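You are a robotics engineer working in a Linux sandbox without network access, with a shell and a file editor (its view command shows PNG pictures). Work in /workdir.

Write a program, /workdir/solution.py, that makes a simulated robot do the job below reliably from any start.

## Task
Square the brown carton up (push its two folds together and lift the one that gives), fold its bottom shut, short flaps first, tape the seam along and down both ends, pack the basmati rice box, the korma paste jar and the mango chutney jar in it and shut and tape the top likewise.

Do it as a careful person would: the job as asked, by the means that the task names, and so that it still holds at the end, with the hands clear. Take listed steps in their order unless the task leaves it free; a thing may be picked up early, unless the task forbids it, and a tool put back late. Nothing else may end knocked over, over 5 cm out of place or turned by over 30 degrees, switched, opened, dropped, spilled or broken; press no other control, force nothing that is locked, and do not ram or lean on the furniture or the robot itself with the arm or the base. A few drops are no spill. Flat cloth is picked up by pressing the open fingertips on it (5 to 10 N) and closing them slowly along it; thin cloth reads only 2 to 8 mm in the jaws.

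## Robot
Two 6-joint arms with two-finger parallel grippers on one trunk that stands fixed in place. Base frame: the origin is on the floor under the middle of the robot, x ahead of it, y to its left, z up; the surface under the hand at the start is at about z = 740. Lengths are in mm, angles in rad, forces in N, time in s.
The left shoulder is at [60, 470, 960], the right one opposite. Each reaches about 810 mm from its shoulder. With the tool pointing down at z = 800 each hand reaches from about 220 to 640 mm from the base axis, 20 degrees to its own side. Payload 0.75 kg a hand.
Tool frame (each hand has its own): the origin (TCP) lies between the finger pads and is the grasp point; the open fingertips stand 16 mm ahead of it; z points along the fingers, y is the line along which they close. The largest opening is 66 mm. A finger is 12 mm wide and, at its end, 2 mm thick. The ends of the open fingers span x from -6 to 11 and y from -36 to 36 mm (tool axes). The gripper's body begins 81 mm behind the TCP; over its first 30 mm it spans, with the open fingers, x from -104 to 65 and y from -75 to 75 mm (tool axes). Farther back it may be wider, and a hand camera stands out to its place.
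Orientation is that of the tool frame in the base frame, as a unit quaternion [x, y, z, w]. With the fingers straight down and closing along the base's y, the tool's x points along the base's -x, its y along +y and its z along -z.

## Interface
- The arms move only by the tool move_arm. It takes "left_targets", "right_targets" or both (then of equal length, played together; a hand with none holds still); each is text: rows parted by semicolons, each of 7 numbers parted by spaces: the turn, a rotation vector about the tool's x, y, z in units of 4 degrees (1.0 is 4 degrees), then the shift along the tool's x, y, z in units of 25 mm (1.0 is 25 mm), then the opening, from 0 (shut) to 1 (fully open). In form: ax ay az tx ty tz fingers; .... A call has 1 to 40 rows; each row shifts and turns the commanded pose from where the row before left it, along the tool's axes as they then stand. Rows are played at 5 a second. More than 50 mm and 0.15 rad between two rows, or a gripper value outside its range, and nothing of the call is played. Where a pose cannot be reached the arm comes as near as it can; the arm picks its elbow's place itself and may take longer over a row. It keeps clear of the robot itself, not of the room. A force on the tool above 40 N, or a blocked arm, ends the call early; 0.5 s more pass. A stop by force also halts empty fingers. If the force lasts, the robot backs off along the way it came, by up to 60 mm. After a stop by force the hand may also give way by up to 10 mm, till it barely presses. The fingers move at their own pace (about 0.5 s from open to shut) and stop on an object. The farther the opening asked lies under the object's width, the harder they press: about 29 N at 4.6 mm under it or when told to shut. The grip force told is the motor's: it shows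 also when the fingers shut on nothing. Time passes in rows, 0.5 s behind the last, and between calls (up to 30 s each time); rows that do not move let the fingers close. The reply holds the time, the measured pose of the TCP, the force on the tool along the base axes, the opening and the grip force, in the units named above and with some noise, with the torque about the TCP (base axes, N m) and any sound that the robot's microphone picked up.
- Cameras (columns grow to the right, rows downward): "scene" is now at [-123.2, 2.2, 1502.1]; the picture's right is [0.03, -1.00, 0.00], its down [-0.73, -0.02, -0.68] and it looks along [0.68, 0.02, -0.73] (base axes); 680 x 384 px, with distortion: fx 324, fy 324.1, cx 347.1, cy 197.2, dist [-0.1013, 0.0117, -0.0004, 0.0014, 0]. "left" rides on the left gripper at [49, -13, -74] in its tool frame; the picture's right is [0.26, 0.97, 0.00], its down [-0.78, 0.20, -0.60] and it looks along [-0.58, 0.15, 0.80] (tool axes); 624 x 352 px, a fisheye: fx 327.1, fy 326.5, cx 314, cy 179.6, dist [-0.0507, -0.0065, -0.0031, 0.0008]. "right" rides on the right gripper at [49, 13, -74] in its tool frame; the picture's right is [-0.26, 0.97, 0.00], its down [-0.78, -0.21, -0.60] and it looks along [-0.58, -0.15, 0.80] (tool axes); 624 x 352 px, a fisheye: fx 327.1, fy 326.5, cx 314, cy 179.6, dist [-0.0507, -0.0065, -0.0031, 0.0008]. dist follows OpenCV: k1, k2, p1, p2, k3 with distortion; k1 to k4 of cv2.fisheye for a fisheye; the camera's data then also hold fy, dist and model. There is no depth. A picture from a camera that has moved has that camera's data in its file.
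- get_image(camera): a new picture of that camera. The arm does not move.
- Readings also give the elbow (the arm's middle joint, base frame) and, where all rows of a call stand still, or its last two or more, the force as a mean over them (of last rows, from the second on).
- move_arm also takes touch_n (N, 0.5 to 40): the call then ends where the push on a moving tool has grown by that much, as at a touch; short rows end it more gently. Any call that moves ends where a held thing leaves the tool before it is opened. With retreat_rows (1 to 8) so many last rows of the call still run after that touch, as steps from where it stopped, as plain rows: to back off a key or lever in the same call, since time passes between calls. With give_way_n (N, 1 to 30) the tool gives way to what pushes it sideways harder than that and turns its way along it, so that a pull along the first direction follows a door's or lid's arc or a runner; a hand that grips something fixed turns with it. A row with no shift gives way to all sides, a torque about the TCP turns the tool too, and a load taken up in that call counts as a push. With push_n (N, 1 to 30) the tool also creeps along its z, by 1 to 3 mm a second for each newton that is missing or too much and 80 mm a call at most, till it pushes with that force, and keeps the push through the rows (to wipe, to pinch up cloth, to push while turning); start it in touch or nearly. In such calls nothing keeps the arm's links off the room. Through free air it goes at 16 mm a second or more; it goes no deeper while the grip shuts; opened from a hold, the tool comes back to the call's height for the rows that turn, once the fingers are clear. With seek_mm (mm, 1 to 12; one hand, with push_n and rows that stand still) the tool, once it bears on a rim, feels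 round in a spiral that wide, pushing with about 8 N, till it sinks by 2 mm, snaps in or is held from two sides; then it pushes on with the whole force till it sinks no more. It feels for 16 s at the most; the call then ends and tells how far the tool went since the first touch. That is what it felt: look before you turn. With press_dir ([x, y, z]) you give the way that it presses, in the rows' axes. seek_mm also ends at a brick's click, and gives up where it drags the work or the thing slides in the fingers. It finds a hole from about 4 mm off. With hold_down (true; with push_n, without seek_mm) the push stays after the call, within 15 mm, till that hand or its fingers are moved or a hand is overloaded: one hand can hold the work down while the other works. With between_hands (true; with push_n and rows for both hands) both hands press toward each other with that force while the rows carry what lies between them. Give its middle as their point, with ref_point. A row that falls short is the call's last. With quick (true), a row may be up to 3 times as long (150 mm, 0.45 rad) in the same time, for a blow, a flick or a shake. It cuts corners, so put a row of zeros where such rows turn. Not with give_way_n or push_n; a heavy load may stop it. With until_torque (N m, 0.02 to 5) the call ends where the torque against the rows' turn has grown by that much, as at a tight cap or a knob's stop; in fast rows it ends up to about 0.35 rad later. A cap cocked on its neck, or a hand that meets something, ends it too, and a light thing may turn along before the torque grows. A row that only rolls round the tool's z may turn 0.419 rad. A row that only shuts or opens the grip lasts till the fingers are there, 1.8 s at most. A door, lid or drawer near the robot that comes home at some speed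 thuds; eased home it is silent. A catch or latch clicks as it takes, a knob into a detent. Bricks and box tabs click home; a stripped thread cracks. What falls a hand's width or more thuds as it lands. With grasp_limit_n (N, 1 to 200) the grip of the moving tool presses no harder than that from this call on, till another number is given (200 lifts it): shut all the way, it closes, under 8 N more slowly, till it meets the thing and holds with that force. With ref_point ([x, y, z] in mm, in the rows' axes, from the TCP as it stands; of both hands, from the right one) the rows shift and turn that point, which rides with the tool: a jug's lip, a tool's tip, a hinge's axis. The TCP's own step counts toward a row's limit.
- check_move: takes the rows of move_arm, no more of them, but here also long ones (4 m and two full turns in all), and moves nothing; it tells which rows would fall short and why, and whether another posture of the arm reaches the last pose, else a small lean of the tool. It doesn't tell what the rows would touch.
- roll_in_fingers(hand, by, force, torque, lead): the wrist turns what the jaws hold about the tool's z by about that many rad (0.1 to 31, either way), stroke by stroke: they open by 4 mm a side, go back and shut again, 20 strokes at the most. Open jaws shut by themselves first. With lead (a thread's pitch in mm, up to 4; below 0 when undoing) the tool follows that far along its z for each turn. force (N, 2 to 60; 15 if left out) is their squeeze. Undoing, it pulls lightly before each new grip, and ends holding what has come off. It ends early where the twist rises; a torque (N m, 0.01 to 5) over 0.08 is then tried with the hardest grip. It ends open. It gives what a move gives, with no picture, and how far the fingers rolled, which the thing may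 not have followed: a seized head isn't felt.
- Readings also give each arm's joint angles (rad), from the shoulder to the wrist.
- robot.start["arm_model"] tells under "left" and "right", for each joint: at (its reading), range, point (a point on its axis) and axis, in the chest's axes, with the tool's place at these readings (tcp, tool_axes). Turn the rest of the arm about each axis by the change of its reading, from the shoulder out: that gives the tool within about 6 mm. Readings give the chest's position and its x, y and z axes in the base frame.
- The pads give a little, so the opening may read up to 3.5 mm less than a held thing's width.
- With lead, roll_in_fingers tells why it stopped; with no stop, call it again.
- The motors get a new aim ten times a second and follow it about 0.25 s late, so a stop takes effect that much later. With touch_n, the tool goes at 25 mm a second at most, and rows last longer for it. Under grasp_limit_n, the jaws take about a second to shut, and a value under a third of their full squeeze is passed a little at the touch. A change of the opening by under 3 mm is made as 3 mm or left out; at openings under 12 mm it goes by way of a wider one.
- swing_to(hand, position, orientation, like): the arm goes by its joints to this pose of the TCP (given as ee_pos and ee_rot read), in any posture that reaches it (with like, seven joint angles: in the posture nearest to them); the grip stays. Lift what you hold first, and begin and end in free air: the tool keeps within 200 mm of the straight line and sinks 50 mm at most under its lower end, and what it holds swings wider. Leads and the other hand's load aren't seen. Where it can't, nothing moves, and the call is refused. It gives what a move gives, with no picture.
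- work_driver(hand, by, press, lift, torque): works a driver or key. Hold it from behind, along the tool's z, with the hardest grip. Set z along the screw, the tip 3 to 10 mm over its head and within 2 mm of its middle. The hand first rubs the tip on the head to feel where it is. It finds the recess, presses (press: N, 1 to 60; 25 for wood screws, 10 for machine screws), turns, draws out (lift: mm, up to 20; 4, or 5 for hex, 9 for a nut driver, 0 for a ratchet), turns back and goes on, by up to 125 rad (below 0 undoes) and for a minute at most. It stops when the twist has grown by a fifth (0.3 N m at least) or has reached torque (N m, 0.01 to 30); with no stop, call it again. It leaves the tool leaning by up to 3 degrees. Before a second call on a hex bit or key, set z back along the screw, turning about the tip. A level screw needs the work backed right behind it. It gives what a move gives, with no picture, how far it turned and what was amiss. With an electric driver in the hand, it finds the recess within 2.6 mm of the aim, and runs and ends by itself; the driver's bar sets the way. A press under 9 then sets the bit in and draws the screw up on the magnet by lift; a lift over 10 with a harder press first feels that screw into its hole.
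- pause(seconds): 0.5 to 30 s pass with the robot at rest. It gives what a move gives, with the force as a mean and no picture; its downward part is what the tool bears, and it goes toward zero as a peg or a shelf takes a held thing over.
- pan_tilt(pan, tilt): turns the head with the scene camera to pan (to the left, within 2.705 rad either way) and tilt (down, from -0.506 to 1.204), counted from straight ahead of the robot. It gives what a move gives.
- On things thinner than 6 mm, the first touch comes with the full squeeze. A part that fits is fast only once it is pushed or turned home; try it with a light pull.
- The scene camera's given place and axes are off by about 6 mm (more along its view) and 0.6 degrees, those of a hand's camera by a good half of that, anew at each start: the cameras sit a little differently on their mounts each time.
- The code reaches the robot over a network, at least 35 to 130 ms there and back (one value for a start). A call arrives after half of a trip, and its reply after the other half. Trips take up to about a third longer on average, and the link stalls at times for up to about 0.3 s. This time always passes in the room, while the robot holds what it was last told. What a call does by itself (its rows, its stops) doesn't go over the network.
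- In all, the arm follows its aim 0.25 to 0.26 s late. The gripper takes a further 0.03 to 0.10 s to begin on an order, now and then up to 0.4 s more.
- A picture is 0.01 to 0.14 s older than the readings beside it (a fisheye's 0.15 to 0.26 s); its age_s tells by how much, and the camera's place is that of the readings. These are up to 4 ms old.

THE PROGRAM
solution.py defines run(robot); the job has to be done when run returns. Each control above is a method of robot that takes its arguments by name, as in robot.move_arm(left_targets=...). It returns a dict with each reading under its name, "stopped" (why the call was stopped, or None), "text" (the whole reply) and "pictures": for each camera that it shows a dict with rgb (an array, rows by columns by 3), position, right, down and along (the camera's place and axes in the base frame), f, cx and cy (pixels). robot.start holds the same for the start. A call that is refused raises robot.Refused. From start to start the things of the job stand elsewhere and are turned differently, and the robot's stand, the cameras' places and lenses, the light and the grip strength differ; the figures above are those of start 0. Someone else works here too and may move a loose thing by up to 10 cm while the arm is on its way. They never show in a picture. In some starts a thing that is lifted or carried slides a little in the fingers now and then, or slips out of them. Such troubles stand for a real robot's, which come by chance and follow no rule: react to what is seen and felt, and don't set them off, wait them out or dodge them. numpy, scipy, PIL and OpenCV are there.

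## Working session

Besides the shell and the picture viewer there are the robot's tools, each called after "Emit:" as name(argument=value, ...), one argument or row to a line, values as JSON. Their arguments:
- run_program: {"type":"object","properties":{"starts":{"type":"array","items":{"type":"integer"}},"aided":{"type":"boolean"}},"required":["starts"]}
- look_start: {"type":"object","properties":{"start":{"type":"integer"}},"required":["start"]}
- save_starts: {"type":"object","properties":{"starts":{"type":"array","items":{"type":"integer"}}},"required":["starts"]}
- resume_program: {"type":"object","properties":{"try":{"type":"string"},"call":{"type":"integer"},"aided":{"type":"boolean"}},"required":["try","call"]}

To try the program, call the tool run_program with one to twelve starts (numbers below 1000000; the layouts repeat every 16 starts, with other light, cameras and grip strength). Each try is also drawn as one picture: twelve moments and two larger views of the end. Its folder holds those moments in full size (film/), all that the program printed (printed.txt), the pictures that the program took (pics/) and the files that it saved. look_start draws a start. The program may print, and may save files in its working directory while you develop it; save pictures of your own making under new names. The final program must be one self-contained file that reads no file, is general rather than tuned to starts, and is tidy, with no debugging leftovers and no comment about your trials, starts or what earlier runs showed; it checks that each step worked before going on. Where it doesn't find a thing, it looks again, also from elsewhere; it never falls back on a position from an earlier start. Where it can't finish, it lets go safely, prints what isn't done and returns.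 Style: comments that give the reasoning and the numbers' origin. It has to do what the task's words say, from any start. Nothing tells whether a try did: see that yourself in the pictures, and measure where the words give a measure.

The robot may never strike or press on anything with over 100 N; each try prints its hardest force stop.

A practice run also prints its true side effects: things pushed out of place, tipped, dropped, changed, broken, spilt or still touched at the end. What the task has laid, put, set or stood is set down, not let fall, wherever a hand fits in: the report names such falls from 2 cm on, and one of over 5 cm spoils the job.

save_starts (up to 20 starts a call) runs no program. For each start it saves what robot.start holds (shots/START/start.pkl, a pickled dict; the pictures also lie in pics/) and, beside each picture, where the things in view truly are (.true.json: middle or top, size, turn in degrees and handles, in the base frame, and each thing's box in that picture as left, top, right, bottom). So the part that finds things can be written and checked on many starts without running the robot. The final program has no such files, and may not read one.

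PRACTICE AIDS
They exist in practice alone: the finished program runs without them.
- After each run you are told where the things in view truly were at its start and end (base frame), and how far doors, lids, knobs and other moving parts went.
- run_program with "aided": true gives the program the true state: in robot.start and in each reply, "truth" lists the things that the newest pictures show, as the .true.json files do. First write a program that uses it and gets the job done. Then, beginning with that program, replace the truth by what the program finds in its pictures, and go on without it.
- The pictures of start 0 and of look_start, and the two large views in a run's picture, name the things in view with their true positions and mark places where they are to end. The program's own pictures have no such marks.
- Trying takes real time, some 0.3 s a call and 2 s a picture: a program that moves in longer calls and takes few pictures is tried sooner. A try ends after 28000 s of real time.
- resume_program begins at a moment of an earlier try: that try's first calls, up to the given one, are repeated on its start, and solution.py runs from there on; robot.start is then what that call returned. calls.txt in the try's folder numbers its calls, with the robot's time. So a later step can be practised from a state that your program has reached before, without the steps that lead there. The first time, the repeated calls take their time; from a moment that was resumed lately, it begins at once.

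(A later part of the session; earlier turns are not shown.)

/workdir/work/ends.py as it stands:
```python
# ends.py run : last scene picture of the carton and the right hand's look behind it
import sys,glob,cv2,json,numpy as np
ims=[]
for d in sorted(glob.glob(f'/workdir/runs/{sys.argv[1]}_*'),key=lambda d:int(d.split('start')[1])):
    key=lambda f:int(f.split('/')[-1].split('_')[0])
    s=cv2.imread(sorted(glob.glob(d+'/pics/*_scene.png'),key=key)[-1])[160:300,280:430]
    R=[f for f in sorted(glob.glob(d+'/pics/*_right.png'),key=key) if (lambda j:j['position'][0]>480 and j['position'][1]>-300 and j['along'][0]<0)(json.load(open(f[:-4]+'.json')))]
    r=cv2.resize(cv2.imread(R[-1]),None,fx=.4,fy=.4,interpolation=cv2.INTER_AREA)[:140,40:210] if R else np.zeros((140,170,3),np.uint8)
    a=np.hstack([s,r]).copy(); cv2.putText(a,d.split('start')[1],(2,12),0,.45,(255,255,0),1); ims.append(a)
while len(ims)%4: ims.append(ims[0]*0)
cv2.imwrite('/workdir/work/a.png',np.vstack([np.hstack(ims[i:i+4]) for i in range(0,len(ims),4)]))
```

Emit:
run_program(
  starts=[240,241,242,243,244,245,246,247,248,249,250,251],
)

```text
start 240: the program ran to its end; ended at 1103 s after 516 calls; force stops 0; side effects: none; picture: runs/186_start240/film.png
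truly, at the start (base frame, mm): brown carton middle [404.0, -145.0, 742.0], turned -99.0 degrees; basmati rice box middle [599.0, 146.0, 773.0], turned 169.0 degrees; brown carton inside top [360.0, -138.0, 818.0], turned -99.0 degrees; korma paste jar middle [384.0, 104.0, 773.0], turned -155.0 degrees; mango chutney jar middle [480.0, 38.0, 773.0], turned 110.0 degrees; lid middle [384.0, 104.0, 802.0], turned -155.0 degrees; brown carton left wall middle [410.0, -111.0, 748.0], turned to 2.0 degrees (shut 90.0, open 0.0); brown carton back wall middle [380.0, -293.0, 751.0], turned to 178.0 degrees (shut 90.0, open 0.0); brown carton front bottom flap middle [317.0, -131.0, 742.0], turned to 0.0 degrees (shut 90.0, open 0.0); brown carton left bottom flap middle [326.0, -97.0, 748.0], turned to 0.0 degrees (shut 90.0, open 0.0); lid middle [480.0, 38.0, 802.0], turned 110.0 degrees; brown carton back bottom flap middle [293.0, -279.0, 751.0], turned to 0.0 degrees (shut 90.0, open 0.0); brown carton front top flap middle [492.0, -160.0, 742.0], turned to 0.0 degrees (shut 90.0, open 0.0); brown carton left top flap middle [494.0, -125.0, 748.0], turned to 0.0 degrees (shut 90.0, open 0.0); brown carton back top flap middle [468.0, -308.0, 751.0], turned to 0.0 degrees (shut 90.0, open 0.0); gold star middle [445.0, 295.0, 777.0], turned -90.0 degrees
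truly, at the end (base frame, mm): brown carton middle [388.0, 16.0, 792.0], turned -31.0 degrees; wooden bead middle [380.0, 480.0, 752.0], turned 90.0 degrees; wooden bead middle [380.0, 418.0, 752.0], turned 90.0 degrees; wooden bead middle [380.0, 356.0, 752.0], turned 90.0 degrees; wooden bead middle [442.0, 449.0, 752.0], turned 90.0 degrees; red tape gun middle [448.0, -520.0, 769.0], turned 2.0 degrees; wooden bead middle [442.0, 387.0, 752.0], turned 90.0 degrees; gold star middle [445.0, 295.0, 777.0], turned -90.0 degrees; red candle middle [532.0, 458.0, 773.0], turned 90.0 degrees; white candle middle [532.0, 413.0, 773.0], turned 90.0 degrees; white candle middle [532.0, 368.0, 773.0], turned 90.0 degrees; red tree stand middle [485.0, 660.0, 855.0], turned -90.0 degrees; red candle middle [532.0, 323.0, 773.0], turned 90.0 degrees; red candle middle [577.0, 458.0, 773.0], turned 90.0 degrees; red candle middle [577.0, 413.0, 773.0], turned 90.0 degrees; candle holder middle [555.0, 390.0, 748.0], turned -90.0 degrees
truly, parts that move: brown carton left wall turns from 90 (shut) to 0 (open) degrees: 2 at the start, 2 to 135 on the way, 89 at the end; brown carton back wall turns from 90 (shut) to 0 (open) degrees: 178 at the start, 45 to 178 on the way, 91 at the end; brown carton front bottom flap turns from 90 (shut) to 0 (open) degrees: 0 at the start, -0.1 to 90.5 on the way, 90 at the end; brown carton left bottom flap turns from 90 (shut) to 0 (open) degrees: 0 at the start, 0 to 150.2 on the way, 89.9 at the end; brown carton back bottom flap turns from 90 (shut) to 0 (open) degrees: 0 at the start, -3 to 90.5 on the way, 90 at the end; brown carton front top flap turns from 90 (shut) to 0 (open) degrees: 0 at the start, -75.4 to 90.3 on the way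, 90.3 at the end; brown carton left top flap turns from 90 (shut) to 0 (open) degrees: 0 at the start, -70.7 to 109.1 on the way, 90 at the end; brown carton back top flap turns from 90 (shut) to 0 (open) degrees: 0 at the start, -77 to 90.6 on the way, 90.2 at the end
pack: the rice box is not under the hand

start 241: the program ran to its end; ended at 1185 s after 535 calls; force stops 0; side effects: none; picture: runs/186_start241/film.png
truly, at the start (base frame, mm): brown carton middle [393.0, -140.0, 742.0], turned -100.0 degrees; basmati rice box middle [548.0, 122.0, 773.0], turned -7.0 degrees; brown carton inside top [349.0, -133.0, 818.0], turned -100.0 degrees; korma paste jar middle [419.0, 52.0, 773.0], turned 98.0 degrees; mango chutney jar middle [389.0, 157.0, 773.0], turned 29.0 degrees; lid middle [389.0, 157.0, 802.0], turned 29.0 degrees; lid middle [419.0, 52.0, 802.0], turned 98.0 degrees; gold star middle [395.0, 345.0, 777.0], turned -90.0 degrees; red candle middle [482.0, 373.0, 773.0], turned 90.0 degrees; brown carton left bottom flap middle [315.0, -92.0, 748.0], turned to 0.0 degrees (shut 90.0, open 0.0); brown carton front bottom flap middle [305.0, -126.0, 742.0], turned to 0.0 degrees (shut 90.0, open 0.0); brown carton left wall middle [399.0, -106.0, 748.0], turned to 2.0 degrees (shut 90.0, open 0.0); white candle middle [527.0, 373.0, 773.0], turned 90.0 degrees; wooden bead middle [330.0, 406.0, 752.0], turned 90.0 degrees; brown carton back bottom flap middle [280.0, -273.0, 751.0], turned to 0.0 degrees (shut 90.0, open 0.0); white candle middle [482.0, 418.0, 773.0], turned 90.0 degrees
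truly, at the end (base frame, mm): brown carton middle [391.0, 14.0, 792.0], turned -31.0 degrees; wooden bead middle [330.0, 468.0, 752.0], turned 90.0 degrees; wooden bead middle [330.0, 530.0, 752.0], turned 90.0 degrees; wooden bead middle [330.0, 406.0, 752.0], turned 90.0 degrees; wooden bead middle [392.0, 499.0, 752.0], turned 90.0 degrees; wooden bead middle [392.0, 437.0, 752.0], turned 90.0 degrees; red tape gun middle [424.0, -509.0, 769.0], turned 11.0 degrees; gold star middle [395.0, 345.0, 777.0], turned -90.0 degrees; white candle middle [482.0, 463.0, 773.0], turned 90.0 degrees; red candle middle [482.0, 508.0, 773.0], turned 90.0 degrees; white candle middle [482.0, 418.0, 773.0], turned 90.0 degrees; red candle middle [482.0, 373.0, 773.0], turned 90.0 degrees; red candle middle [527.0, 463.0, 773.0], turned 90.0 degrees; red candle middle [527.0, 508.0, 773.0], turned 90.0 degrees; white candle middle [527.0, 418.0, 773.0], turned 90.0 degrees; candle holder middle [505.0, 440.0, 748.0], turned -90.0 degrees
truly, parts that move: brown carton left bottom flap turns from 90 (shut) to 0 (open) degrees: 0 at the start, 0 to 150.3 on the way, 89.7 at the end; brown carton front bottom flap turns from 90 (shut) to 0 (open) degrees: 0 at the start, 0 to 90.6 on the way, 90 at the end; brown carton left wall turns from 90 (shut) to 0 (open) degrees: 2 at the start, 2 to 135 on the way, 89.1 at the end; brown carton back bottom flap turns from 90 (shut) to 0 (open) degrees: 0 at the start, -2.8 to 90.5 on the way, 90 at the end; brown carton left top flap turns from 90 (shut) to 0 (open) degrees: 0 at the start, -71.4 to 109.8 on the way, 90 at the end; brown carton front top flap turns from 90 (shut) to 0 (open) degrees: 0 at the start, -78.1 to 90.4 on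 the way, 90.3 at the end; brown carton back wall turns from 90 (shut) to 0 (open) degrees: 178 at the start, 45 to 178 on the way, 90.9 at the end; brown carton back top flap turns from 90 (shut) to 0 (open) degrees: 0 at the start, -76.2 to 90.6 on the way, 90.2 at the end
tape: stopped in row 5 (right hand): the held thing left the tool; the commanded pose is now the measured one
tidy_gun: an arm fell short of its way

start 242: the program ran to its end; ended at 1180 s after 519 calls; force stops 2, the hardest at 45 N; side effects: none; picture: runs/186_start242/film.png
truly, at the start (base frame, mm): brown carton middle [401.0, -248.0, 742.0], turned -102.0 degrees; basmati rice box middle [400.0, 42.0, 773.0], turned 103.0 degrees; brown carton inside top [357.0, -239.0, 818.0], turned -102.0 degrees; korma paste jar middle [312.0, 194.0, 773.0], turned 125.0 degrees; mango chutney jar middle [545.0, 93.0, 773.0], turned -130.0 degrees; lid middle [312.0, 194.0, 802.0], turned 125.0 degrees; gold star middle [395.0, 245.0, 777.0], turned -90.0 degrees; lid middle [545.0, 93.0, 802.0], turned -130.0 degrees; brown carton left wall middle [408.0, -214.0, 748.0], turned to 2.0 degrees (shut 90.0, open 0.0); brown carton left bottom flap middle [325.0, -196.0, 748.0], turned to 0.0 degrees (shut 90.0, open 0.0); brown carton front bottom flap middle [314.0, -229.0, 742.0], turned to 0.0 degrees (shut 90.0, open 0.0); brown carton back wall middle [369.0, -395.0, 751.0], turned to 178.0 degrees (shut 90.0, open 0.0); brown carton back bottom flap middle [282.0, -376.0, 751.0], turned to 0.0 degrees (shut 90.0, open 0.0); red candle middle [482.0, 273.0, 773.0], turned 90.0 degrees; brown carton left top flap middle [491.0, -232.0, 748.0], turned to 0.0 degrees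 (shut 90.0, open 0.0); wooden bead middle [330.0, 306.0, 752.0], turned 90.0 degrees
truly, at the end (base frame, mm): brown carton middle [397.0, 15.0, 792.0], turned -32.0 degrees; wooden bead middle [330.0, 430.0, 752.0], turned 90.0 degrees; wooden bead middle [330.0, 368.0, 752.0], turned 90.0 degrees; wooden bead middle [392.0, 399.0, 752.0], turned 90.0 degrees; red candle middle [482.0, 408.0, 773.0], turned 90.0 degrees; wooden bead middle [392.0, 337.0, 752.0], turned 90.0 degrees; wooden bead middle [330.0, 306.0, 752.0], turned 90.0 degrees; white candle middle [482.0, 363.0, 773.0], turned 90.0 degrees; red tree stand middle [435.0, 610.0, 855.0], turned -90.0 degrees; red tape gun middle [459.0, -614.0, 769.0], turned 9.0 degrees; red candle middle [527.0, 408.0, 773.0], turned 90.0 degrees; white candle middle [482.0, 318.0, 773.0], turned 90.0 degrees; gold star middle [395.0, 245.0, 777.0], turned -90.0 degrees; red candle middle [527.0, 363.0, 773.0], turned 90.0 degrees; red candle middle [482.0, 273.0, 773.0], turned 90.0 degrees; candle holder middle [505.0, 340.0, 748.0], turned -90.0 degrees
truly, parts that move: brown carton left wall turns from 90 (shut) to 0 (open) degrees: 2 at the start, 2 to 135 on the way, 87.4 at the end; brown carton left bottom flap turns from 90 (shut) to 0 (open) degrees: 0 at the start, 0 to 149.7 on the way, 89.7 at the end; brown carton front bottom flap turns from 90 (shut) to 0 (open) degrees: 0 at the start, -0.3 to 90.5 on the way, 90 at the end; brown carton back wall turns from 90 (shut) to 0 (open) degrees: 178 at the start, 45 to 178 on the way, 92.6 at the end; brown carton back bottom flap turns from 90 (shut) to 0 (open) degrees: 0 at the start, -3.2 to 90.5 on the way, 90 at the end; brown carton left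 top flap turns from 90 (shut) to 0 (open) degrees: 0 at the start, -71.7 to 108.9 on the way, 90 at the end; brown carton back top flap turns from 90 (shut) to 0 (open) degrees: 0 at the start, -74 to 90.3 on the way, 90.2 at the end; brown carton front top flap turns from 90 (shut) to 0 (open) degrees: 0 at the start, -75.9 to 90.3 on the way, 90.3 at the end
fold_top: stopped in row 10 (right hand): the force on the tool passed its limit at 45 N (the readings are from after the stop); the commanded pose is now the measured one
fold_top: stopped in row 13 (right hand): the force on the tool passed its limit at 44 N (the readings are from after the stop); the commanded pose is now the measured one

start 243: the program ran to its end; ended at 1023 s after 462 calls; force stops 0; side effects: none; picture: runs/186_start243/film.png
truly, at the start (base frame, mm): brown carton middle [445.0, -55.0, 742.0], turned -90.0 degrees; basmati rice box middle [561.0, 149.0, 773.0], turned 129.0 degrees; brown carton inside top [400.0, -55.0, 818.0], turned -90.0 degrees; korma paste jar middle [395.0, 218.0, 773.0], turned 142.0 degrees; mango chutney jar middle [500.0, 273.0, 773.0], turned -144.0 degrees; lid middle [395.0, 218.0, 802.0], turned 142.0 degrees; lid middle [500.0, 273.0, 802.0], turned -144.0 degrees; brown carton left bottom flap middle [360.0, -20.0, 748.0], turned to 0.0 degrees (shut 90.0, open 0.0); brown carton front bottom flap middle [356.0, -55.0, 742.0], turned to 0.0 degrees (shut 90.0, open 0.0); brown carton left wall middle [445.0, -20.0, 748.0], turned to 2.0 degrees (shut 90.0, open 0.0); gold star middle [445.0, 395.0, 777.0], turned -90.0 degrees; brown carton back bottom flap middle [356.0, -205.0, 751.0], turned to 0.0 degrees (shut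 90.0, open 0.0); brown carton back wall middle [445.0, -205.0, 751.0], turned to 178.0 degrees (shut 90.0, open 0.0); brown carton left top flap middle [530.0, -20.0, 748.0], turned to 0.0 degrees (shut 90.0, open 0.0); brown carton front top flap middle [534.0, -55.0, 742.0], turned to 0.0 degrees (shut 90.0, open 0.0); red candle middle [532.0, 423.0, 773.0], turned 90.0 degrees
truly, at the end (base frame, mm): brown carton middle [392.0, 10.0, 792.0], turned -32.0 degrees; wooden bead middle [380.0, 456.0, 752.0], turned 90.0 degrees; wooden bead middle [380.0, 518.0, 752.0], turned 90.0 degrees; gold star middle [445.0, 395.0, 777.0], turned -90.0 degrees; wooden bead middle [380.0, 580.0, 752.0], turned 90.0 degrees; wooden bead middle [442.0, 487.0, 752.0], turned 90.0 degrees; wooden bead middle [442.0, 549.0, 752.0], turned 90.0 degrees; red tape gun middle [461.0, -469.0, 769.0], turned 10.0 degrees; white candle middle [532.0, 468.0, 773.0], turned 90.0 degrees; red candle middle [532.0, 423.0, 773.0], turned 90.0 degrees; white candle middle [532.0, 513.0, 773.0], turned 90.0 degrees; red candle middle [532.0, 558.0, 773.0], turned 90.0 degrees; white candle middle [577.0, 468.0, 773.0], turned 90.0 degrees; white candle middle [577.0, 423.0, 773.0], turned 90.0 degrees; red candle middle [577.0, 513.0, 773.0], turned 90.0 degrees; candle holder middle [555.0, 490.0, 748.0], turned -90.0 degrees
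truly, parts that move: brown carton left bottom flap turns from 90 (shut) to 0 (open) degrees: 0 at the start, 0 to 150.3 on the way, 89.9 at the end; brown carton front bottom flap turns from 90 (shut) to 0 (open) degrees: 0 at the start, 0 to 90.5 on the way, 90 at the end; brown carton left wall turns from 90 (shut) to 0 (open) degrees: 2 at the start, 2 to 135 on the way, 88.3 at the end; brown carton back bottom flap turns from 90 (shut) to 0 (open) degrees: 0 at the start, -2.9 to 90.5 on the way, 90 at the end; brown carton back wall turns from 90 (shut) to 0 (open) degrees: 178 at the start, 45 to 178 on the way, 91.7 at the end; brown carton left top flap turns from 90 (shut) to 0 (open) degrees: 0 at the start, -74.5 to 110.9 on the way, 90 at the end; brown carton front top flap turns from 90 (shut) to 0 (open) degrees: 0 at the start, -75.4 to 90.3 on the way, 90.3 at the end; brown carton back top flap turns from 90 (shut) to 0 (open) degrees: 0 at the start, -77.7 to 90.4 on the way, 90.2 at the end

start 244: the program ran to its end; ended at 1003 s after 457 calls; force stops 0; side effects: none; picture: runs/186_start244/film.png
truly, at the start (base frame, mm): brown carton middle [416.0, -123.0, 742.0], turned -95.0 degrees; basmati rice box middle [576.0, 154.0, 773.0], turned -12.0 degrees; brown carton inside top [372.0, -120.0, 818.0], turned -95.0 degrees; korma paste jar middle [304.0, 58.0, 773.0], turned 22.0 degrees; mango chutney jar middle [403.0, 205.0, 773.0], turned -109.0 degrees; lid middle [403.0, 205.0, 802.0], turned -109.0 degrees; lid middle [304.0, 58.0, 802.0], turned 22.0 degrees; gold star middle [395.0, 345.0, 777.0], turned -90.0 degrees; red candle middle [482.0, 373.0, 773.0], turned 90.0 degrees; wooden bead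 middle [330.0, 406.0, 752.0], turned 90.0 degrees; white candle middle [527.0, 373.0, 773.0], turned 90.0 degrees; brown carton left bottom flap middle [335.0, -81.0, 748.0], turned to 0.0 degrees (shut 90.0, open 0.0); brown carton front bottom flap middle [328.0, -116.0, 742.0], turned to 0.0 degrees (shut 90.0, open 0.0); white candle middle [482.0, 418.0, 773.0], turned 90.0 degrees; wooden bead middle [392.0, 437.0, 752.0], turned 90.0 degrees; white candle middle [527.0, 418.0, 773.0], turned 90.0 degrees
truly, at the end (base frame, mm): brown carton middle [390.0, 24.0, 792.0], turned -32.0 degrees; wooden bead middle [330.0, 468.0, 752.0], turned 90.0 degrees; wooden bead middle [330.0, 406.0, 752.0], turned 90.0 degrees; wooden bead middle [330.0, 530.0, 752.0], turned 90.0 degrees; red tape gun middle [406.0, -515.0, 769.0], turned 12.0 degrees; wooden bead middle [392.0, 437.0, 752.0], turned 90.0 degrees; wooden bead middle [392.0, 499.0, 752.0], turned 90.0 degrees; gold star middle [395.0, 345.0, 777.0], turned -90.0 degrees; white candle middle [482.0, 463.0, 773.0], turned 90.0 degrees; red candle middle [482.0, 508.0, 773.0], turned 90.0 degrees; white candle middle [482.0, 418.0, 773.0], turned 90.0 degrees; red candle middle [482.0, 373.0, 773.0], turned 90.0 degrees; red candle middle [527.0, 463.0, 773.0], turned 90.0 degrees; red candle middle [527.0, 508.0, 773.0], turned 90.0 degrees; white candle middle [527.0, 418.0, 773.0], turned 90.0 degrees; candle holder middle [505.0, 440.0, 748.0], turned -90.0 degrees
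truly, parts that move: brown carton left bottom flap turns from 90 (shut) to 0 (open) degrees: 0 at the start, 0 to 149.5 on the way, 89.9 at the end; brown carton front bottom flap turns from 90 (shut) to 0 (open) degrees: 0 at the start, -2.8 to 90.5 on the way, 90 at the end; brown carton left top flap turns from 90 (shut) to 0 (open) degrees: 0 at the start, -73.6 to 111.1 on the way, 90 at the end; brown carton left wall turns from 90 (shut) to 0 (open) degrees: 2 at the start, 2 to 135 on the way, 88 at the end; brown carton front top flap turns from 90 (shut) to 0 (open) degrees: 0 at the start, -73.5 to 90.3 on the way, 90.3 at the end; brown carton back wall turns from 90 (shut) to 0 (open) degrees: 178 at the start, 45 to 178 on the way, 92 at the end; brown carton back bottom flap turns from 90 (shut) to 0 (open) degrees: 0 at the start, -3 to 90.5 on the way, 90 at the end; brown carton back top flap turns from 90 (shut) to 0 (open) degrees: 0 at the start, -77.4 to 90.4 on the way, 90.2 at the end

start 245: the program ran to its end; ended at 1161 s after 529 calls; force stops 0; side effects: none; picture: runs/186_start245/film.png
truly, at the start (base frame, mm): brown carton middle [477.0, -84.0, 742.0], turned -108.0 degrees; basmati rice box middle [664.0, 201.0, 773.0], turned -175.0 degrees; brown carton inside top [435.0, -70.0, 818.0], turned -108.0 degrees; korma paste jar middle [382.0, 108.0, 773.0], turned -79.0 degrees; mango chutney jar middle [548.0, 132.0, 773.0], turned 138.0 degrees; red tree stand middle [535.0, 710.0, 855.0], turned -90.0 degrees; wooden bead middle [430.0, 530.0, 752.0], turned 90.0 degrees; lid middle [382.0, 108.0, 802.0], turned -79.0 degrees; brown carton front bottom flap middle [393.0, -57.0, 742.0], turned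 to 0.0 degrees (shut 90.0, open 0.0); brown carton back bottom flap middle [347.0, -200.0, 751.0], turned to 0.0 degrees (shut 90.0, open 0.0); brown carton left bottom flap middle [407.0, -24.0, 748.0], turned to 0.0 degrees (shut 90.0, open 0.0); wooden bead middle [430.0, 468.0, 752.0], turned 90.0 degrees; wooden bead middle [492.0, 499.0, 752.0], turned 90.0 degrees; brown carton left wall middle [488.0, -50.0, 748.0], turned to 2.0 degrees (shut 90.0, open 0.0); brown carton back wall middle [432.0, -226.0, 751.0], turned to 178.0 degrees (shut 90.0, open 0.0); red candle middle [582.0, 508.0, 773.0], turned 90.0 degrees
truly, at the end (base frame, mm): brown carton middle [392.0, 9.0, 792.0], turned -32.0 degrees; wooden bead middle [430.0, 468.0, 752.0], turned 90.0 degrees; wooden bead middle [430.0, 406.0, 752.0], turned 90.0 degrees; wooden bead middle [430.0, 530.0, 752.0], turned 90.0 degrees; wooden bead middle [492.0, 437.0, 752.0], turned 90.0 degrees; wooden bead middle [492.0, 499.0, 752.0], turned 90.0 degrees; gold star middle [495.0, 345.0, 777.0], turned -90.0 degrees; red tape gun middle [525.0, -498.0, 769.0], turned 21.0 degrees; white candle middle [582.0, 463.0, 773.0], turned 90.0 degrees; red candle middle [582.0, 508.0, 773.0], turned 90.0 degrees; white candle middle [582.0, 418.0, 773.0], turned 90.0 degrees; red candle middle [582.0, 373.0, 773.0], turned 90.0 degrees; red candle middle [627.0, 463.0, 773.0], turned 90.0 degrees; candle holder middle [605.0, 440.0, 748.0], turned -90.0 degrees; red candle middle [627.0, 508.0, 773.0], turned 90.0 degrees; white candle middle [627.0, 418.0, 773.0], turned 90.0 degrees
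truly, parts that move: brown carton front bottom flap turns from 90 (shut) to 0 (open) degrees: 0 at the start, -1.2 to 90.3 on the way, 90 at the end; brown carton back bottom flap turns from 90 (shut) to 0 (open) degrees: 0 at the start, -2.8 to 90.3 on the way, 90 at the end; brown carton left bottom flap turns from 90 (shut) to 0 (open) degrees: 0 at the start, 0 to 149.7 on the way, 89.8 at the end; brown carton left wall turns from 90 (shut) to 0 (open) degrees: 2 at the start, 2 to 135 on the way, 87.5 at the end; brown carton back wall turns from 90 (shut) to 0 (open) degrees: 178 at the start, 45 to 178 on the way, 92.5 at the end; brown carton left top flap turns from 90 (shut) to 0 (open) degrees: 0 at the start, -74.2 to 111.6 on the way, 90 at the end; brown carton front top flap turns from 90 (shut) to 0 (open) degrees: 0 at the start, -73.6 to 90.3 on the way, 90.3 at the end; brown carton back top flap turns from 90 (shut) to 0 (open) degrees: 0 at the start, -75.7 to 90.4 on the way, 90.2 at the end

start 246: the program ran to its end; ended at 1071 s after 471 calls; force stops 0; side effects: none; picture: runs/186_start246/film.png
truly, at the start (base frame, mm): brown carton middle [445.0, -205.0, 742.0], turned -90.0 degrees; basmati rice box middle [490.0, -28.0, 773.0], turned -100.0 degrees; brown carton inside top [400.0, -205.0, 818.0], turned -90.0 degrees; korma paste jar middle [604.0, 99.0, 773.0], turned 142.0 degrees; mango chutney jar middle [493.0, 167.0, 773.0], turned 62.0 degrees; lid middle [493.0, 167.0, 802.0], turned 62.0 degrees; brown carton left bottom flap middle [360.0, -170.0, 748.0], turned to 0.0 degrees (shut 90.0, open 0.0); gold star middle [445.0, 245.0, 777.0], turned -90.0 degrees; brown carton front bottom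 flap middle [356.0, -205.0, 742.0], turned to 0.0 degrees (shut 90.0, open 0.0); brown carton left wall middle [445.0, -170.0, 748.0], turned to 2.0 degrees (shut 90.0, open 0.0); lid middle [604.0, 99.0, 802.0], turned 142.0 degrees; wooden bead middle [380.0, 306.0, 752.0], turned 90.0 degrees; red candle middle [532.0, 273.0, 773.0], turned 90.0 degrees; brown carton left top flap middle [530.0, -170.0, 748.0], turned to 0.0 degrees (shut 90.0, open 0.0); brown carton back bottom flap middle [356.0, -355.0, 751.0], turned to 0.0 degrees (shut 90.0, open 0.0); brown carton front top flap middle [534.0, -205.0, 742.0], turned to 0.0 degrees (shut 90.0, open 0.0)
truly, at the end (base frame, mm): brown carton middle [387.0, 14.0, 792.0], turned -31.0 degrees; wooden bead middle [380.0, 430.0, 752.0], turned 90.0 degrees; wooden bead middle [380.0, 368.0, 752.0], turned 90.0 degrees; wooden bead middle [442.0, 399.0, 752.0], turned 90.0 degrees; wooden bead middle [380.0, 306.0, 752.0], turned 90.0 degrees; wooden bead middle [442.0, 337.0, 752.0], turned 90.0 degrees; red tape gun middle [456.0, -616.0, 769.0], turned 9.0 degrees; red candle middle [532.0, 408.0, 773.0], turned 90.0 degrees; red tree stand middle [485.0, 610.0, 855.0], turned -90.0 degrees; white candle middle [532.0, 363.0, 773.0], turned 90.0 degrees; gold star middle [445.0, 245.0, 777.0], turned -90.0 degrees; white candle middle [532.0, 318.0, 773.0], turned 90.0 degrees; red candle middle [577.0, 408.0, 773.0], turned 90.0 degrees; red candle middle [577.0, 363.0, 773.0], turned 90.0 degrees; red candle middle [532.0, 273.0, 773.0], turned 90.0 degrees; candle holder middle [555.0, 340.0, 748.0], turned -90.0 degrees
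truly, parts that move: brown carton left bottom flap turns from 90 (shut) to 0 (open) degrees: 0 at the start, 0 to 149.9 on the way, 89.8 at the end; brown carton front bottom flap turns from 90 (shut) to 0 (open) degrees: 0 at the start, -0.1 to 90.3 on the way, 90 at the end; brown carton left wall turns from 90 (shut) to 0 (open) degrees: 2 at the start, 2 to 135 on the way, 87.4 at the end; brown carton left top flap turns from 90 (shut) to 0 (open) degrees: 0 at the start, -71.5 to 108.9 on the way, 90 at the end; brown carton back bottom flap turns from 90 (shut) to 0 (open) degrees: 0 at the start, -2.6 to 90.3 on the way, 90 at the end; brown carton front top flap turns from 90 (shut) to 0 (open) degrees: 0 at the start, -76.6 to 90.3 on the way, 90.3 at the end; brown carton back wall turns from 90 (shut) to 0 (open) degrees: 178 at the start, 45 to 178 on the way, 92.6 at the end; brown carton back top flap turns from 90 (shut) to 0 (open) degrees: 0 at the start, -77 to 90.4 on the way, 90.2 at the end

start 247: the program ran to its end; ended at 329 s after 200 calls; force stops 0; side effects: none; picture: runs/186_start247/film.png
truly, at the start (base frame, mm): brown carton middle [395.0, -205.0, 742.0], turned -90.0 degrees; basmati rice box middle [560.0, 41.0, 773.0], turned 42.0 degrees; brown carton inside top [350.0, -205.0, 818.0], turned -90.0 degrees; korma paste jar middle [353.0, 42.0, 773.0], turned 1.0 degrees; mango chutney jar middle [447.0, 156.0, 773.0], turned -149.0 degrees; lid middle [353.0, 42.0, 802.0], turned 1.0 degrees; lid middle [447.0, 156.0, 802.0], turned -149.0 degrees; brown carton left bottom flap middle [310.0, -170.0, 748.0], turned to 0.0 degrees (shut 90.0, open 0.0); brown carton front bottom flap middle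 [306.0, -205.0, 742.0], turned to 0.0 degrees (shut 90.0, open 0.0); brown carton left wall middle [395.0, -170.0, 748.0], turned to 2.0 degrees (shut 90.0, open 0.0); gold star middle [395.0, 245.0, 777.0], turned -90.0 degrees; brown carton back bottom flap middle [306.0, -355.0, 751.0], turned to 0.0 degrees (shut 90.0, open 0.0); brown carton back wall middle [395.0, -355.0, 751.0], turned to 178.0 degrees (shut 90.0, open 0.0); brown carton left top flap middle [480.0, -170.0, 748.0], turned to 0.0 degrees (shut 90.0, open 0.0); brown carton front top flap middle [484.0, -205.0, 742.0], turned to 0.0 degrees (shut 90.0, open 0.0); brown carton back top flap middle [484.0, -355.0, 751.0], turned to 0.0 degrees (shut 90.0, open 0.0)
truly, at the end (base frame, mm): brown carton middle [395.0, -205.0, 742.0], turned -90.0 degrees; basmati rice box middle [571.0, 95.0, 773.0], turned 46.0 degrees; brown carton inside top [350.0, -205.0, 818.0], turned -90.0 degrees; korma paste jar middle [497.0, 172.0, 773.0], turned 21.0 degrees; mango chutney jar middle [328.0, 222.0, 773.0], turned -147.0 degrees; wooden bead middle [330.0, 430.0, 752.0], turned 90.0 degrees; brown carton back bottom flap middle [306.0, -355.0, 751.0], turned to 0.0 degrees (shut 90.0, open 0.0); wooden bead middle [330.0, 368.0, 752.0], turned 90.0 degrees; wooden bead middle [392.0, 399.0, 752.0], turned 90.0 degrees; brown carton back wall middle [395.0, -355.0, 751.0], turned to 178.0 degrees (shut 90.0, open 0.0); wooden bead middle [392.0, 337.0, 752.0], turned 90.0 degrees; red candle middle [482.0, 408.0, 773.0], turned 90.0 degrees; red tape gun middle [404.0, -621.0, 769.0], turned 10.0 degrees; wooden bead middle [330.0, 306.0, 752.0], turned 90.0 degrees; red tree stand middle [435.0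, 610.0, 855.0], turned -90.0 degrees; lid middle [328.0, 222.0, 802.0], turned -147.0 degrees
truly, parts that move: brown carton left bottom flap turns from 90 (shut) to 0 (open) degrees: 0 at the start, 0 to 0 on the way, 0 at the end; brown carton front bottom flap turns from 90 (shut) to 0 (open) degrees: 0 at the start, 0 to 0 on the way, 0 at the end; brown carton left wall turns from 90 (shut) to 0 (open) degrees: 2 at the start, 2 to 2 on the way, 2 at the end; brown carton back bottom flap turns from 90 (shut) to 0 (open) degrees: 0 at the start, 0 to 0 on the way, 0 at the end; brown carton back wall turns from 90 (shut) to 0 (open) degrees: 178 at the start, 178 to 178 on the way, 178 at the end; brown carton left top flap turns from 90 (shut) to 0 (open) degrees: 0 at the start, 0 to 0 on the way, 0 at the end; brown carton front top flap turns from 90 (shut) to 0 (open) degrees: 0 at the start, 0 to 0 on the way, 0 at the end; brown carton back top flap turns from 90 (shut) to 0 (open) degrees: 0 at the start, 0 to 0 on the way, 0 at the end
make_room: the rice box is not under the hand
make_room: the rice box is not under the fingertips
make_room: the rice box is not under the fingertips
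make_room: the rice box is not under the fingertips
Stopped: too many tries at make room. Not done: tape the bottom, pack the rice box, pack the korma jar, pack the mango jar, tape the top.

start 248: the program ran to its end; ended at 1146 s after 532 calls; force stops 0; side effects: none; picture: runs/186_start248/film.png
truly, at the start (base frame, mm): brown carton middle [436.0, -131.0, 742.0], turned -117.0 degrees; basmati rice box middle [599.0, 126.0, 773.0], turned 9.0 degrees; brown carton inside top [396.0, -111.0, 818.0], turned -117.0 degrees; korma paste jar middle [477.0, 81.0, 773.0], turned 10.0 degrees; mango chutney jar middle [314.0, 87.0, 773.0], turned -32.0 degrees; lid middle [314.0, 87.0, 802.0], turned -32.0 degrees; lid middle [477.0, 81.0, 802.0], turned 10.0 degrees; brown carton back wall middle [367.0, -264.0, 751.0], turned to 178.0 degrees (shut 90.0, open 0.0); gold star middle [445.0, 295.0, 777.0], turned -90.0 degrees; brown carton back bottom flap middle [288.0, -224.0, 751.0], turned to 0.0 degrees (shut 90.0, open 0.0); brown carton back top flap middle [446.0, -305.0, 751.0], turned to 0.0 degrees (shut 90.0, open 0.0); brown carton left wall middle [452.0, -100.0, 748.0], turned to 2.0 degrees (shut 90.0, open 0.0); brown carton front bottom flap middle [357.0, -90.0, 742.0], turned to 0.0 degrees (shut 90.0, open 0.0); brown carton front top flap middle [515.0, -172.0, 742.0], turned to 0.0 degrees (shut 90.0, open 0.0); wooden bead middle [380.0, 356.0, 752.0], turned 90.0 degrees; brown carton left bottom flap middle [376.0, -61.0, 748.0], turned to 0.0 degrees (shut 90.0, open 0.0)
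truly, at the end (base frame, mm): brown carton middle [398.0, 11.0, 792.0], turned -33.0 degrees; wooden bead middle [380.0, 480.0, 752.0], turned 90.0 degrees; wooden bead middle [380.0, 418.0, 752.0], turned 90.0 degrees; wooden bead middle [380.0, 356.0, 752.0], turned 90.0 degrees; wooden bead middle [442.0, 449.0, 752.0], turned 90.0 degrees; red tape gun middle [442.0, -495.0, 769.0], turned 15.0 degrees; wooden bead middle [442.0, 387.0, 752.0], turned 90.0 degrees; gold star middle [445.0, 295.0, 777.0], turned -90.0 degrees; red candle middle [532.0, 458.0, 773.0], turned 90.0 degrees; white candle middle [532.0, 413.0, 773.0], turned 90.0 degrees; white candle middle [532.0, 368.0, 773.0], turned 90.0 degrees; red candle middle [532.0, 323.0, 773.0], turned 90.0 degrees; red candle middle [577.0, 458.0, 773.0], turned 90.0 degrees; red tree stand middle [485.0, 660.0, 855.0], turned -90.0 degrees; red candle middle [577.0, 413.0, 773.0], turned 90.0 degrees; candle holder middle [555.0, 390.0, 748.0], turned -90.0 degrees
truly, parts that move: brown carton back wall turns from 90 (shut) to 0 (open) degrees: 178 at the start, 45 to 178 on the way, 92.6 at the end; brown carton back bottom flap turns from 90 (shut) to 0 (open) degrees: 0 at the start, -2.7 to 90.4 on the way, 90 at the end; brown carton back top flap turns from 90 (shut) to 0 (open) degrees: 0 at the start, -77.7 to 90.4 on the way, 90.2 at the end; brown carton left wall turns from 90 (shut) to 0 (open) degrees: 2 at the start, 2 to 135 on the way, 87.4 at the end; brown carton front bottom flap turns from 90 (shut) to 0 (open) degrees: 0 at the start, -0.9 to 90.3 on the way, 90 at the end; brown carton front top flap turns from 90 (shut) to 0 (open) degrees: 0 at the start, -75.2 to 90.3 on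 the way, 90.3 at the end; brown carton left bottom flap turns from 90 (shut) to 0 (open) degrees: 0 at the start, -0.6 to 149.4 on the way, 89.7 at the end; brown carton left top flap turns from 90 (shut) to 0 (open) degrees: 0 at the start, -71.3 to 108.3 on the way, 90 at the end

start 249: the program ran to its end; ended at 1189 s after 562 calls; force stops 1, the hardest at 40 N; side effects: none; picture: runs/186_start249/film.png
truly, at the start (base frame, mm): brown carton middle [466.0, -96.0, 742.0], turned -109.0 degrees; basmati rice box middle [588.0, 188.0, 773.0], turned -128.0 degrees; brown carton inside top [424.0, -82.0, 818.0], turned -109.0 degrees; korma paste jar middle [471.0, 200.0, 773.0], turned 116.0 degrees; mango chutney jar middle [387.0, 139.0, 773.0], turned -82.0 degrees; lid middle [387.0, 139.0, 802.0], turned -82.0 degrees; lid middle [471.0, 200.0, 802.0], turned 116.0 degrees; brown carton back bottom flap middle [333.0, -209.0, 751.0], turned to 0.0 degrees (shut 90.0, open 0.0); brown carton front bottom flap middle [382.0, -67.0, 742.0], turned to 0.0 degrees (shut 90.0, open 0.0); brown carton left bottom flap middle [398.0, -35.0, 748.0], turned to 0.0 degrees (shut 90.0, open 0.0); brown carton back wall middle [417.0, -238.0, 751.0], turned to 178.0 degrees (shut 90.0, open 0.0); brown carton left wall middle [478.0, -63.0, 748.0], turned to 2.0 degrees (shut 90.0, open 0.0); gold star middle [445.0, 395.0, 777.0], turned -90.0 degrees; brown carton back top flap middle [501.0, -267.0, 751.0], turned to 0.0 degrees (shut 90.0, open 0.0); brown carton front top flap middle [550.0, -126.0, 742.0], turned to 0.0 degrees (shut 90.0, open 0.0); brown carton left top flap middle [558.0, -91.0, 748.0], turned to 0.0 degrees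 (shut 90.0, open 0.0)
truly, at the end (base frame, mm): brown carton middle [388.0, 15.0, 792.0], turned -29.0 degrees; wooden bead middle [380.0, 456.0, 752.0], turned 90.0 degrees; wooden bead middle [380.0, 518.0, 752.0], turned 90.0 degrees; gold star middle [445.0, 395.0, 777.0], turned -90.0 degrees; wooden bead middle [380.0, 580.0, 752.0], turned 90.0 degrees; wooden bead middle [442.0, 487.0, 752.0], turned 90.0 degrees; red tape gun middle [456.0, -452.0, 769.0], turned 15.0 degrees; wooden bead middle [442.0, 549.0, 752.0], turned 90.0 degrees; white candle middle [532.0, 468.0, 773.0], turned 90.0 degrees; white candle middle [532.0, 513.0, 773.0], turned 90.0 degrees; red candle middle [532.0, 423.0, 773.0], turned 90.0 degrees; red candle middle [532.0, 558.0, 773.0], turned 90.0 degrees; white candle middle [577.0, 468.0, 773.0], turned 90.0 degrees; red candle middle [577.0, 513.0, 773.0], turned 90.0 degrees; white candle middle [577.0, 423.0, 773.0], turned 90.0 degrees; candle holder middle [555.0, 490.0, 748.0], turned -90.0 degrees
truly, parts that move: brown carton back bottom flap turns from 90 (shut) to 0 (open) degrees: 0 at the start, -2.7 to 90.6 on the way, 90 at the end; brown carton front bottom flap turns from 90 (shut) to 0 (open) degrees: 0 at the start, 0 to 90.6 on the way, 90 at the end; brown carton left bottom flap turns from 90 (shut) to 0 (open) degrees: 0 at the start, -0.3 to 151.5 on the way, 89.7 at the end; brown carton back wall turns from 90 (shut) to 0 (open) degrees: 178 at the start, 45 to 178 on the way, 92.6 at the end; brown carton left wall turns from 90 (shut) to 0 (open) degrees: 2 at the start, 2 to 135 on the way, 87.4 at the end; brown carton back top flap turns from 90 (shut) to 0 (open) degrees: 0 at the start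, -78.6 to 90.4 on the way, 90.2 at the end; brown carton front top flap turns from 90 (shut) to 0 (open) degrees: 0 at the start, -76.5 to 90.3 on the way, 90.3 at the end; brown carton left top flap turns from 90 (shut) to 0 (open) degrees: 0 at the start, -71.5 to 110 on the way, 90 at the end
open_up: stopped in row 12 (right hand): the force on the tool passed its limit at 40 N (the readings are from after the stop); the commanded pose is now the measured one

start 250: the program ran to its end; ended at 1021 s after 461 calls; force stops 0; side effects: none; picture: runs/186_start250/film.png
truly, at the start (base frame, mm): brown carton middle [445.0, -55.0, 742.0], turned -90.0 degrees; basmati rice box middle [572.0, 280.0, 773.0], turned 40.0 degrees; brown carton inside top [400.0, -55.0, 818.0], turned -90.0 degrees; korma paste jar middle [610.0, 165.0, 773.0], turned 123.0 degrees; mango chutney jar middle [447.0, 241.0, 773.0], turned -113.0 degrees; brown carton front bottom flap middle [356.0, -55.0, 742.0], turned to 0.0 degrees (shut 90.0, open 0.0); brown carton left bottom flap middle [360.0, -20.0, 748.0], turned to 0.0 degrees (shut 90.0, open 0.0); lid middle [447.0, 241.0, 802.0], turned -113.0 degrees; brown carton back bottom flap middle [356.0, -205.0, 751.0], turned to 0.0 degrees (shut 90.0, open 0.0); brown carton left wall middle [445.0, -20.0, 748.0], turned to 2.0 degrees (shut 90.0, open 0.0); brown carton back wall middle [445.0, -205.0, 751.0], turned to 178.0 degrees (shut 90.0, open 0.0); brown carton left top flap middle [530.0, -20.0, 748.0], turned to 0.0 degrees (shut 90.0, open 0.0); brown carton front top flap middle [534.0, -55.0, 742.0], turned to 0.0 degrees (shut 90.0, open 0.0); brown carton back top flap middle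 [534.0, -205.0, 751.0], turned to 0.0 degrees (shut 90.0, open 0.0); gold star middle [445.0, 395.0, 777.0], turned -90.0 degrees; lid middle [610.0, 165.0, 802.0], turned 123.0 degrees
truly, at the end (base frame, mm): brown carton middle [392.0, 15.0, 792.0], turned -31.0 degrees; wooden bead middle [380.0, 456.0, 752.0], turned 90.0 degrees; wooden bead middle [380.0, 518.0, 752.0], turned 90.0 degrees; gold star middle [445.0, 395.0, 777.0], turned -90.0 degrees; wooden bead middle [380.0, 580.0, 752.0], turned 90.0 degrees; wooden bead middle [442.0, 487.0, 752.0], turned 90.0 degrees; red tape gun middle [460.0, -468.0, 769.0], turned 10.0 degrees; wooden bead middle [442.0, 549.0, 752.0], turned 90.0 degrees; white candle middle [532.0, 468.0, 773.0], turned 90.0 degrees; white candle middle [532.0, 513.0, 773.0], turned 90.0 degrees; red candle middle [532.0, 423.0, 773.0], turned 90.0 degrees; red candle middle [532.0, 558.0, 773.0], turned 90.0 degrees; white candle middle [577.0, 468.0, 773.0], turned 90.0 degrees; red candle middle [577.0, 513.0, 773.0], turned 90.0 degrees; white candle middle [577.0, 423.0, 773.0], turned 90.0 degrees; candle holder middle [555.0, 490.0, 748.0], turned -90.0 degrees
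truly, parts that move: brown carton front bottom flap turns from 90 (shut) to 0 (open) degrees: 0 at the start, -0.7 to 90.4 on the way, 90 at the end; brown carton left bottom flap turns from 90 (shut) to 0 (open) degrees: 0 at the start, 0 to 150.6 on the way, 89.9 at the end; brown carton back bottom flap turns from 90 (shut) to 0 (open) degrees: 0 at the start, -2.7 to 90.4 on the way, 90 at the end; brown carton left wall turns from 90 (shut) to 0 (open) degrees: 2 at the start, 2 to 135 on the way, 87.5 at the end; brown carton back wall turns from 90 (shut) to 0 (open) degrees: 178 at the start, 45 to 178 on the way, 92.5 at the end; brown carton left top flap turns from 90 (shut) to 0 (open) degrees: 0 at the start, -75.2 to 108.9 on the way, 90 at the end; brown carton front top flap turns from 90 (shut) to 0 (open) degrees: 0 at the start, -70.2 to 90.3 on the way, 90.3 at the end; brown carton back top flap turns from 90 (shut) to 0 (open) degrees: 0 at the start, -79.9 to 90.4 on the way, 90.2 at the end

start 251: the program ran to its end; ended at 1085 s after 504 calls; force stops 0; side effects: none; picture: runs/186_start251/film.png
truly, at the start (base frame, mm): brown carton middle [362.0, -162.0, 742.0], turned -69.0 degrees; basmati rice box middle [507.0, 96.0, 773.0], turned 36.0 degrees; brown carton inside top [320.0, -178.0, 818.0], turned -69.0 degrees; korma paste jar middle [386.0, 29.0, 773.0], turned -58.0 degrees; mango chutney jar middle [531.0, 242.0, 773.0], turned -148.0 degrees; lid middle [386.0, 29.0, 802.0], turned -58.0 degrees; brown carton left wall middle [349.0, -129.0, 748.0], turned to 2.0 degrees (shut 90.0, open 0.0); brown carton back wall middle [415.0, -302.0, 751.0], turned to 178.0 degrees (shut 90.0, open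 0.0); brown carton front bottom flap middle [279.0, -193.0, 742.0], turned to 0.0 degrees (shut 90.0, open 0.0); brown carton left bottom flap middle [270.0, -159.0, 748.0], turned to 0.0 degrees (shut 90.0, open 0.0); brown carton back bottom flap middle [332.0, -333.0, 751.0], turned to 0.0 degrees (shut 90.0, open 0.0); brown carton left top flap middle [429.0, -99.0, 748.0], turned to 0.0 degrees (shut 90.0, open 0.0); brown carton front top flap middle [445.0, -130.0, 742.0], turned to 0.0 degrees (shut 90.0, open 0.0); lid middle [531.0, 242.0, 802.0], turned -148.0 degrees; brown carton back top flap middle [498.0, -270.0, 751.0], turned to 0.0 degrees (shut 90.0, open 0.0); gold star middle [445.0, 295.0, 777.0], turned -90.0 degrees
truly, at the end (base frame, mm): brown carton middle [396.0, 17.0, 792.0], turned -32.0 degrees; wooden bead middle [380.0, 480.0, 752.0], turned 90.0 degrees; wooden bead middle [380.0, 418.0, 752.0], turned 90.0 degrees; wooden bead middle [380.0, 356.0, 752.0], turned 90.0 degrees; wooden bead middle [442.0, 449.0, 752.0], turned 90.0 degrees; wooden bead middle [442.0, 387.0, 752.0], turned 90.0 degrees; red tape gun middle [492.0, -540.0, 769.0], turned 0.0 degrees; gold star middle [445.0, 295.0, 777.0], turned -90.0 degrees; red candle middle [532.0, 458.0, 773.0], turned 90.0 degrees; white candle middle [532.0, 413.0, 773.0], turned 90.0 degrees; white candle middle [532.0, 368.0, 773.0], turned 90.0 degrees; red tree stand middle [485.0, 660.0, 855.0], turned -90.0 degrees; red candle middle [532.0, 323.0, 773.0], turned 90.0 degrees; red candle middle [577.0, 458.0, 773.0], turned 90.0 degrees; red candle middle [577.0, 413.0, 773.0], turned 90.0 degrees; candle holder middle [555.0, 390.0, 748.0], turned -90.0 degrees
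truly, parts that move: brown carton left wall turns from 90 (shut) to 0 (open) degrees: 2 at the start, 2 to 135 on the way, 88.9 at the end; brown carton back wall turns from 90 (shut) to 0 (open) degrees: 178 at the start, 45 to 178 on the way, 91.1 at the end; brown carton front bottom flap turns from 90 (shut) to 0 (open) degrees: 0 at the start, 0 to 90.4 on the way, 90 at the end; brown carton left bottom flap turns from 90 (shut) to 0 (open) degrees: 0 at the start, -0.3 to 151.1 on the way, 89.9 at the end; brown carton back bottom flap turns from 90 (shut) to 0 (open) degrees: 0 at the start, -2.6 to 90.5 on the way, 90 at the end; brown carton left top flap turns from 90 (shut) to 0 (open) degrees: 0 at the start, -74.2 to 108.5 on the way, 90 at the end; brown carton front top flap turns from 90 (shut) to 0 (open) degrees: 0 at the start, -75 to 90.3 on the way, 90.3 at the end; brown carton back top flap turns from 90 (shut) to 0 (open) degrees: 0 at the start, -78.1 to 90.5 on the way, 90.2 at the end
pack: the rice box is not under the hand
```

```bash
cd /workdir; python3 work/ends.py 186 && cp work/a.png work/b.png && python3 work/mid.py 186 && python3 -c "
import cv2,numpy as np
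a,b=cv2.imread('work/a.png'),cv2.imread('work/b.png'); b=np.pad(b,((0,0),(0,a.shape[1]-b.shape[1]),(0,0))); cv2.imwrite('work/a.png',np.vstack([a,b]))"
```

```text
Traceback (most recent call last):
  File "/workdir/work/mid.py", line 13, in <module>
    first=P[0]
          ~^^^
IndexError: list index out of range
```

View /workdir/work/a.png

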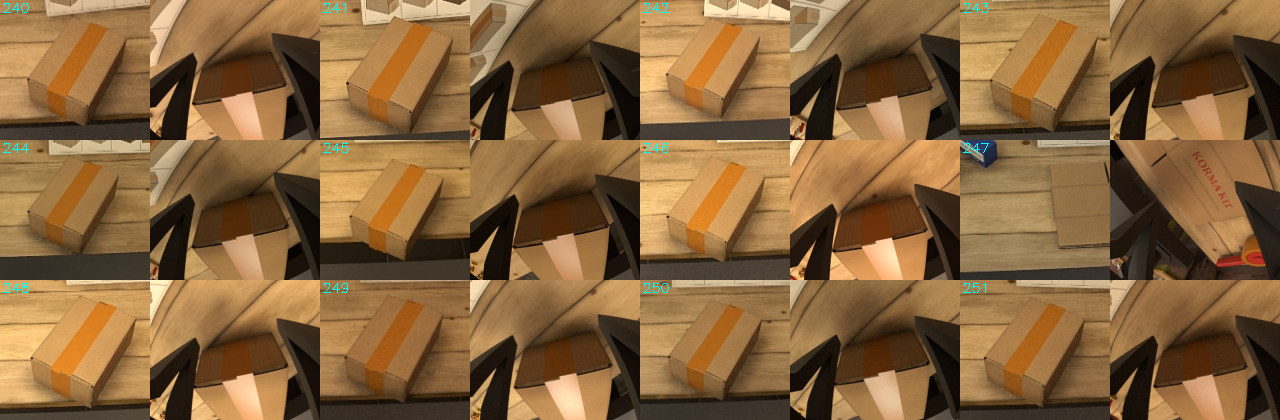

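```bash
cd /workdir && sed -n 327,400p src/e_job.py; ls runs/186_start247/pics | grep png | sed 's/.png//; s/_scene/s/; s/_left/l/; s/_right/r/' | tr '\n' ' ' | cut -c100-620
```

```text
    def beyond_grasp(self, name):
        """Leaned sideways by more than 26 degrees, the open jaws no longer fit over it."""
        with suppress(Setback):
            return abs(within_reach("left", self.grip_on(name, self.goods[name]), pivot=TIP * Z).axes[2, 1]) > sin(26)
        return True

    def draw_nearer(self, name, room):
        """Slides a good 80 mm toward the arm, along the roomiest way, by the fingertips pressed on its top."""
        arms, good = self.arms, self.goods[name]
        toward, middles = unit(level(SHOULDER["left"] - good.p)), np.array(discs(name, *good))
        way = max((turn(Z, spin) @ toward for spin in (0, 20, -20, 40, -40)),
                  key=lambda way: min(45, *room(middles + 40 * way), *room(middles + 80 * way)))
        tip = level(middles[np.argmax(middles @ toward)]) + GOOD_TOP * Z

        def on_top(ahead, up):
            pose = Pose(tip + ahead * way + (up + TIP) * Z, tool_axes(-Z, toward), 0)
            return within_reach("left", pose, limit=FULL_STRETCH - 10, pivot=TIP * Z)

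        self.handled, hover = name, on_top(0, 35)
        arms.swing({"left": on_top(40, 150)})
        arms.glide({"left": hover}, step=15, rest=1)
        arms.glide({"left": on_top(0, 0)}, step=5, rest=1)
        if arms.measured("left").p[2] < on_top(0, -8).p[2]:
            raise Setback(f"the {name} is not under the fingertips")
        arms.glide({"left": [on_top(80, 4), on_top(80, 130)]}, step=6)
        arms.put_at("left", HOME["left"])
        self.handled, self.goods[name] = None, good._replace(p=good.p + 70 * way)

    def make_room(self):
        name = min(filter(self.in_the_way, self.goods), key=lambda n: norm(self.goods[n].p - SHOULDER["left"]))
        room = self.eyes.room(name, self.goods)
        if self.beyond_grasp(name):
            return self.draw_nearer(name, room)
        spot = self.parking(name, room)
        lean, height = self.pick(name)
        # A leaned grip must keep its lean; turn it so that the wrist stays bent, off its singular straight.
        plain = self.grip_on(name, spot)
        options = [Pose(plain.p, turn(Z, spin) @ plain.axes @ lean)
                   for spin in ((0, 180) if name == RICE else (0, 60, -60, 120, -120))]

        def awkward(pose):
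            q = joints_for("left", pose)
            if q is None or (pose.p - 104 * pose.axes[:, 0])[0] < 200:
                return 1e3
            return abs(q[5]) / 10 + max(0, abs(q[5]) - 160) * 10 + max(0, 25 - q[4]) * 2

        self.parked[name] = spot
        self.put(Pose(spot.p + TABLE * Z, min(options, key=awkward).axes), height, TABLE + 175)
        self.goods[name] = spot
        self.arms.put_at("left", HOME["left"])

    # Each good's place (u, w), and where it is lowered, well clear of the others. The third of the
    # carton at the right end stays empty, for the right flap is creased through it.
    PLACES = {RICE: ((50, 0), (50, 0)), KORMA: ((12, -35), (-20, -20)), MANGO: ((12, 35), (-40, 24))}

    def pack(self):
        name, frame = next(iter(self.goods)), self.carton.frame
        if not self.in_carton(self.goods[name].p):
            _, height = self.pick(name)
            (u, w), entry = self.PLACES[name]
            # The gripper's long side points to the carton's middle.
            grip = Pose(frame.at(u, w, TABLE + 2 * CARD + height), tool_axes(-Z, frame.u * np.sign(w or 1)))
            foot = (either_way("left", grip, 0) if name == RICE else grip).shifted(-height * Z)
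            self.put(foot, height, TABLE + 275, frame.at(*entry, 0) - level(foot.p))
            self.arms.put_at("left", HOME["left"])
        self.packed.append(name)

    # --- squaring up ---------------------------------------------------------------------------

    @staticmethod
    def at_folds(frame, shear=0, push=0, gap=0, up=0, jaws=13):
        """Fingertips at the lying carton's folds, pushing them together with so many N.

        Each hand stands on the table with one corner of its fingertips, and is leaned so that the
 045r 049s 050s 051s 055l 075s 076s 077s 081l 101s 102s 103s 106l 112s 113s 114s 117l 121l 123s 124s 125s 132s 133s 134s 143s 144s 145s 148l 151l 154s 155s 156s 165s 166s 167s 170l 173l 175s 176s 177s 184s 185s 186s 195s 196s 197s 200l 203l 212s 213s 214s 217l 220l 222s 223s 
```

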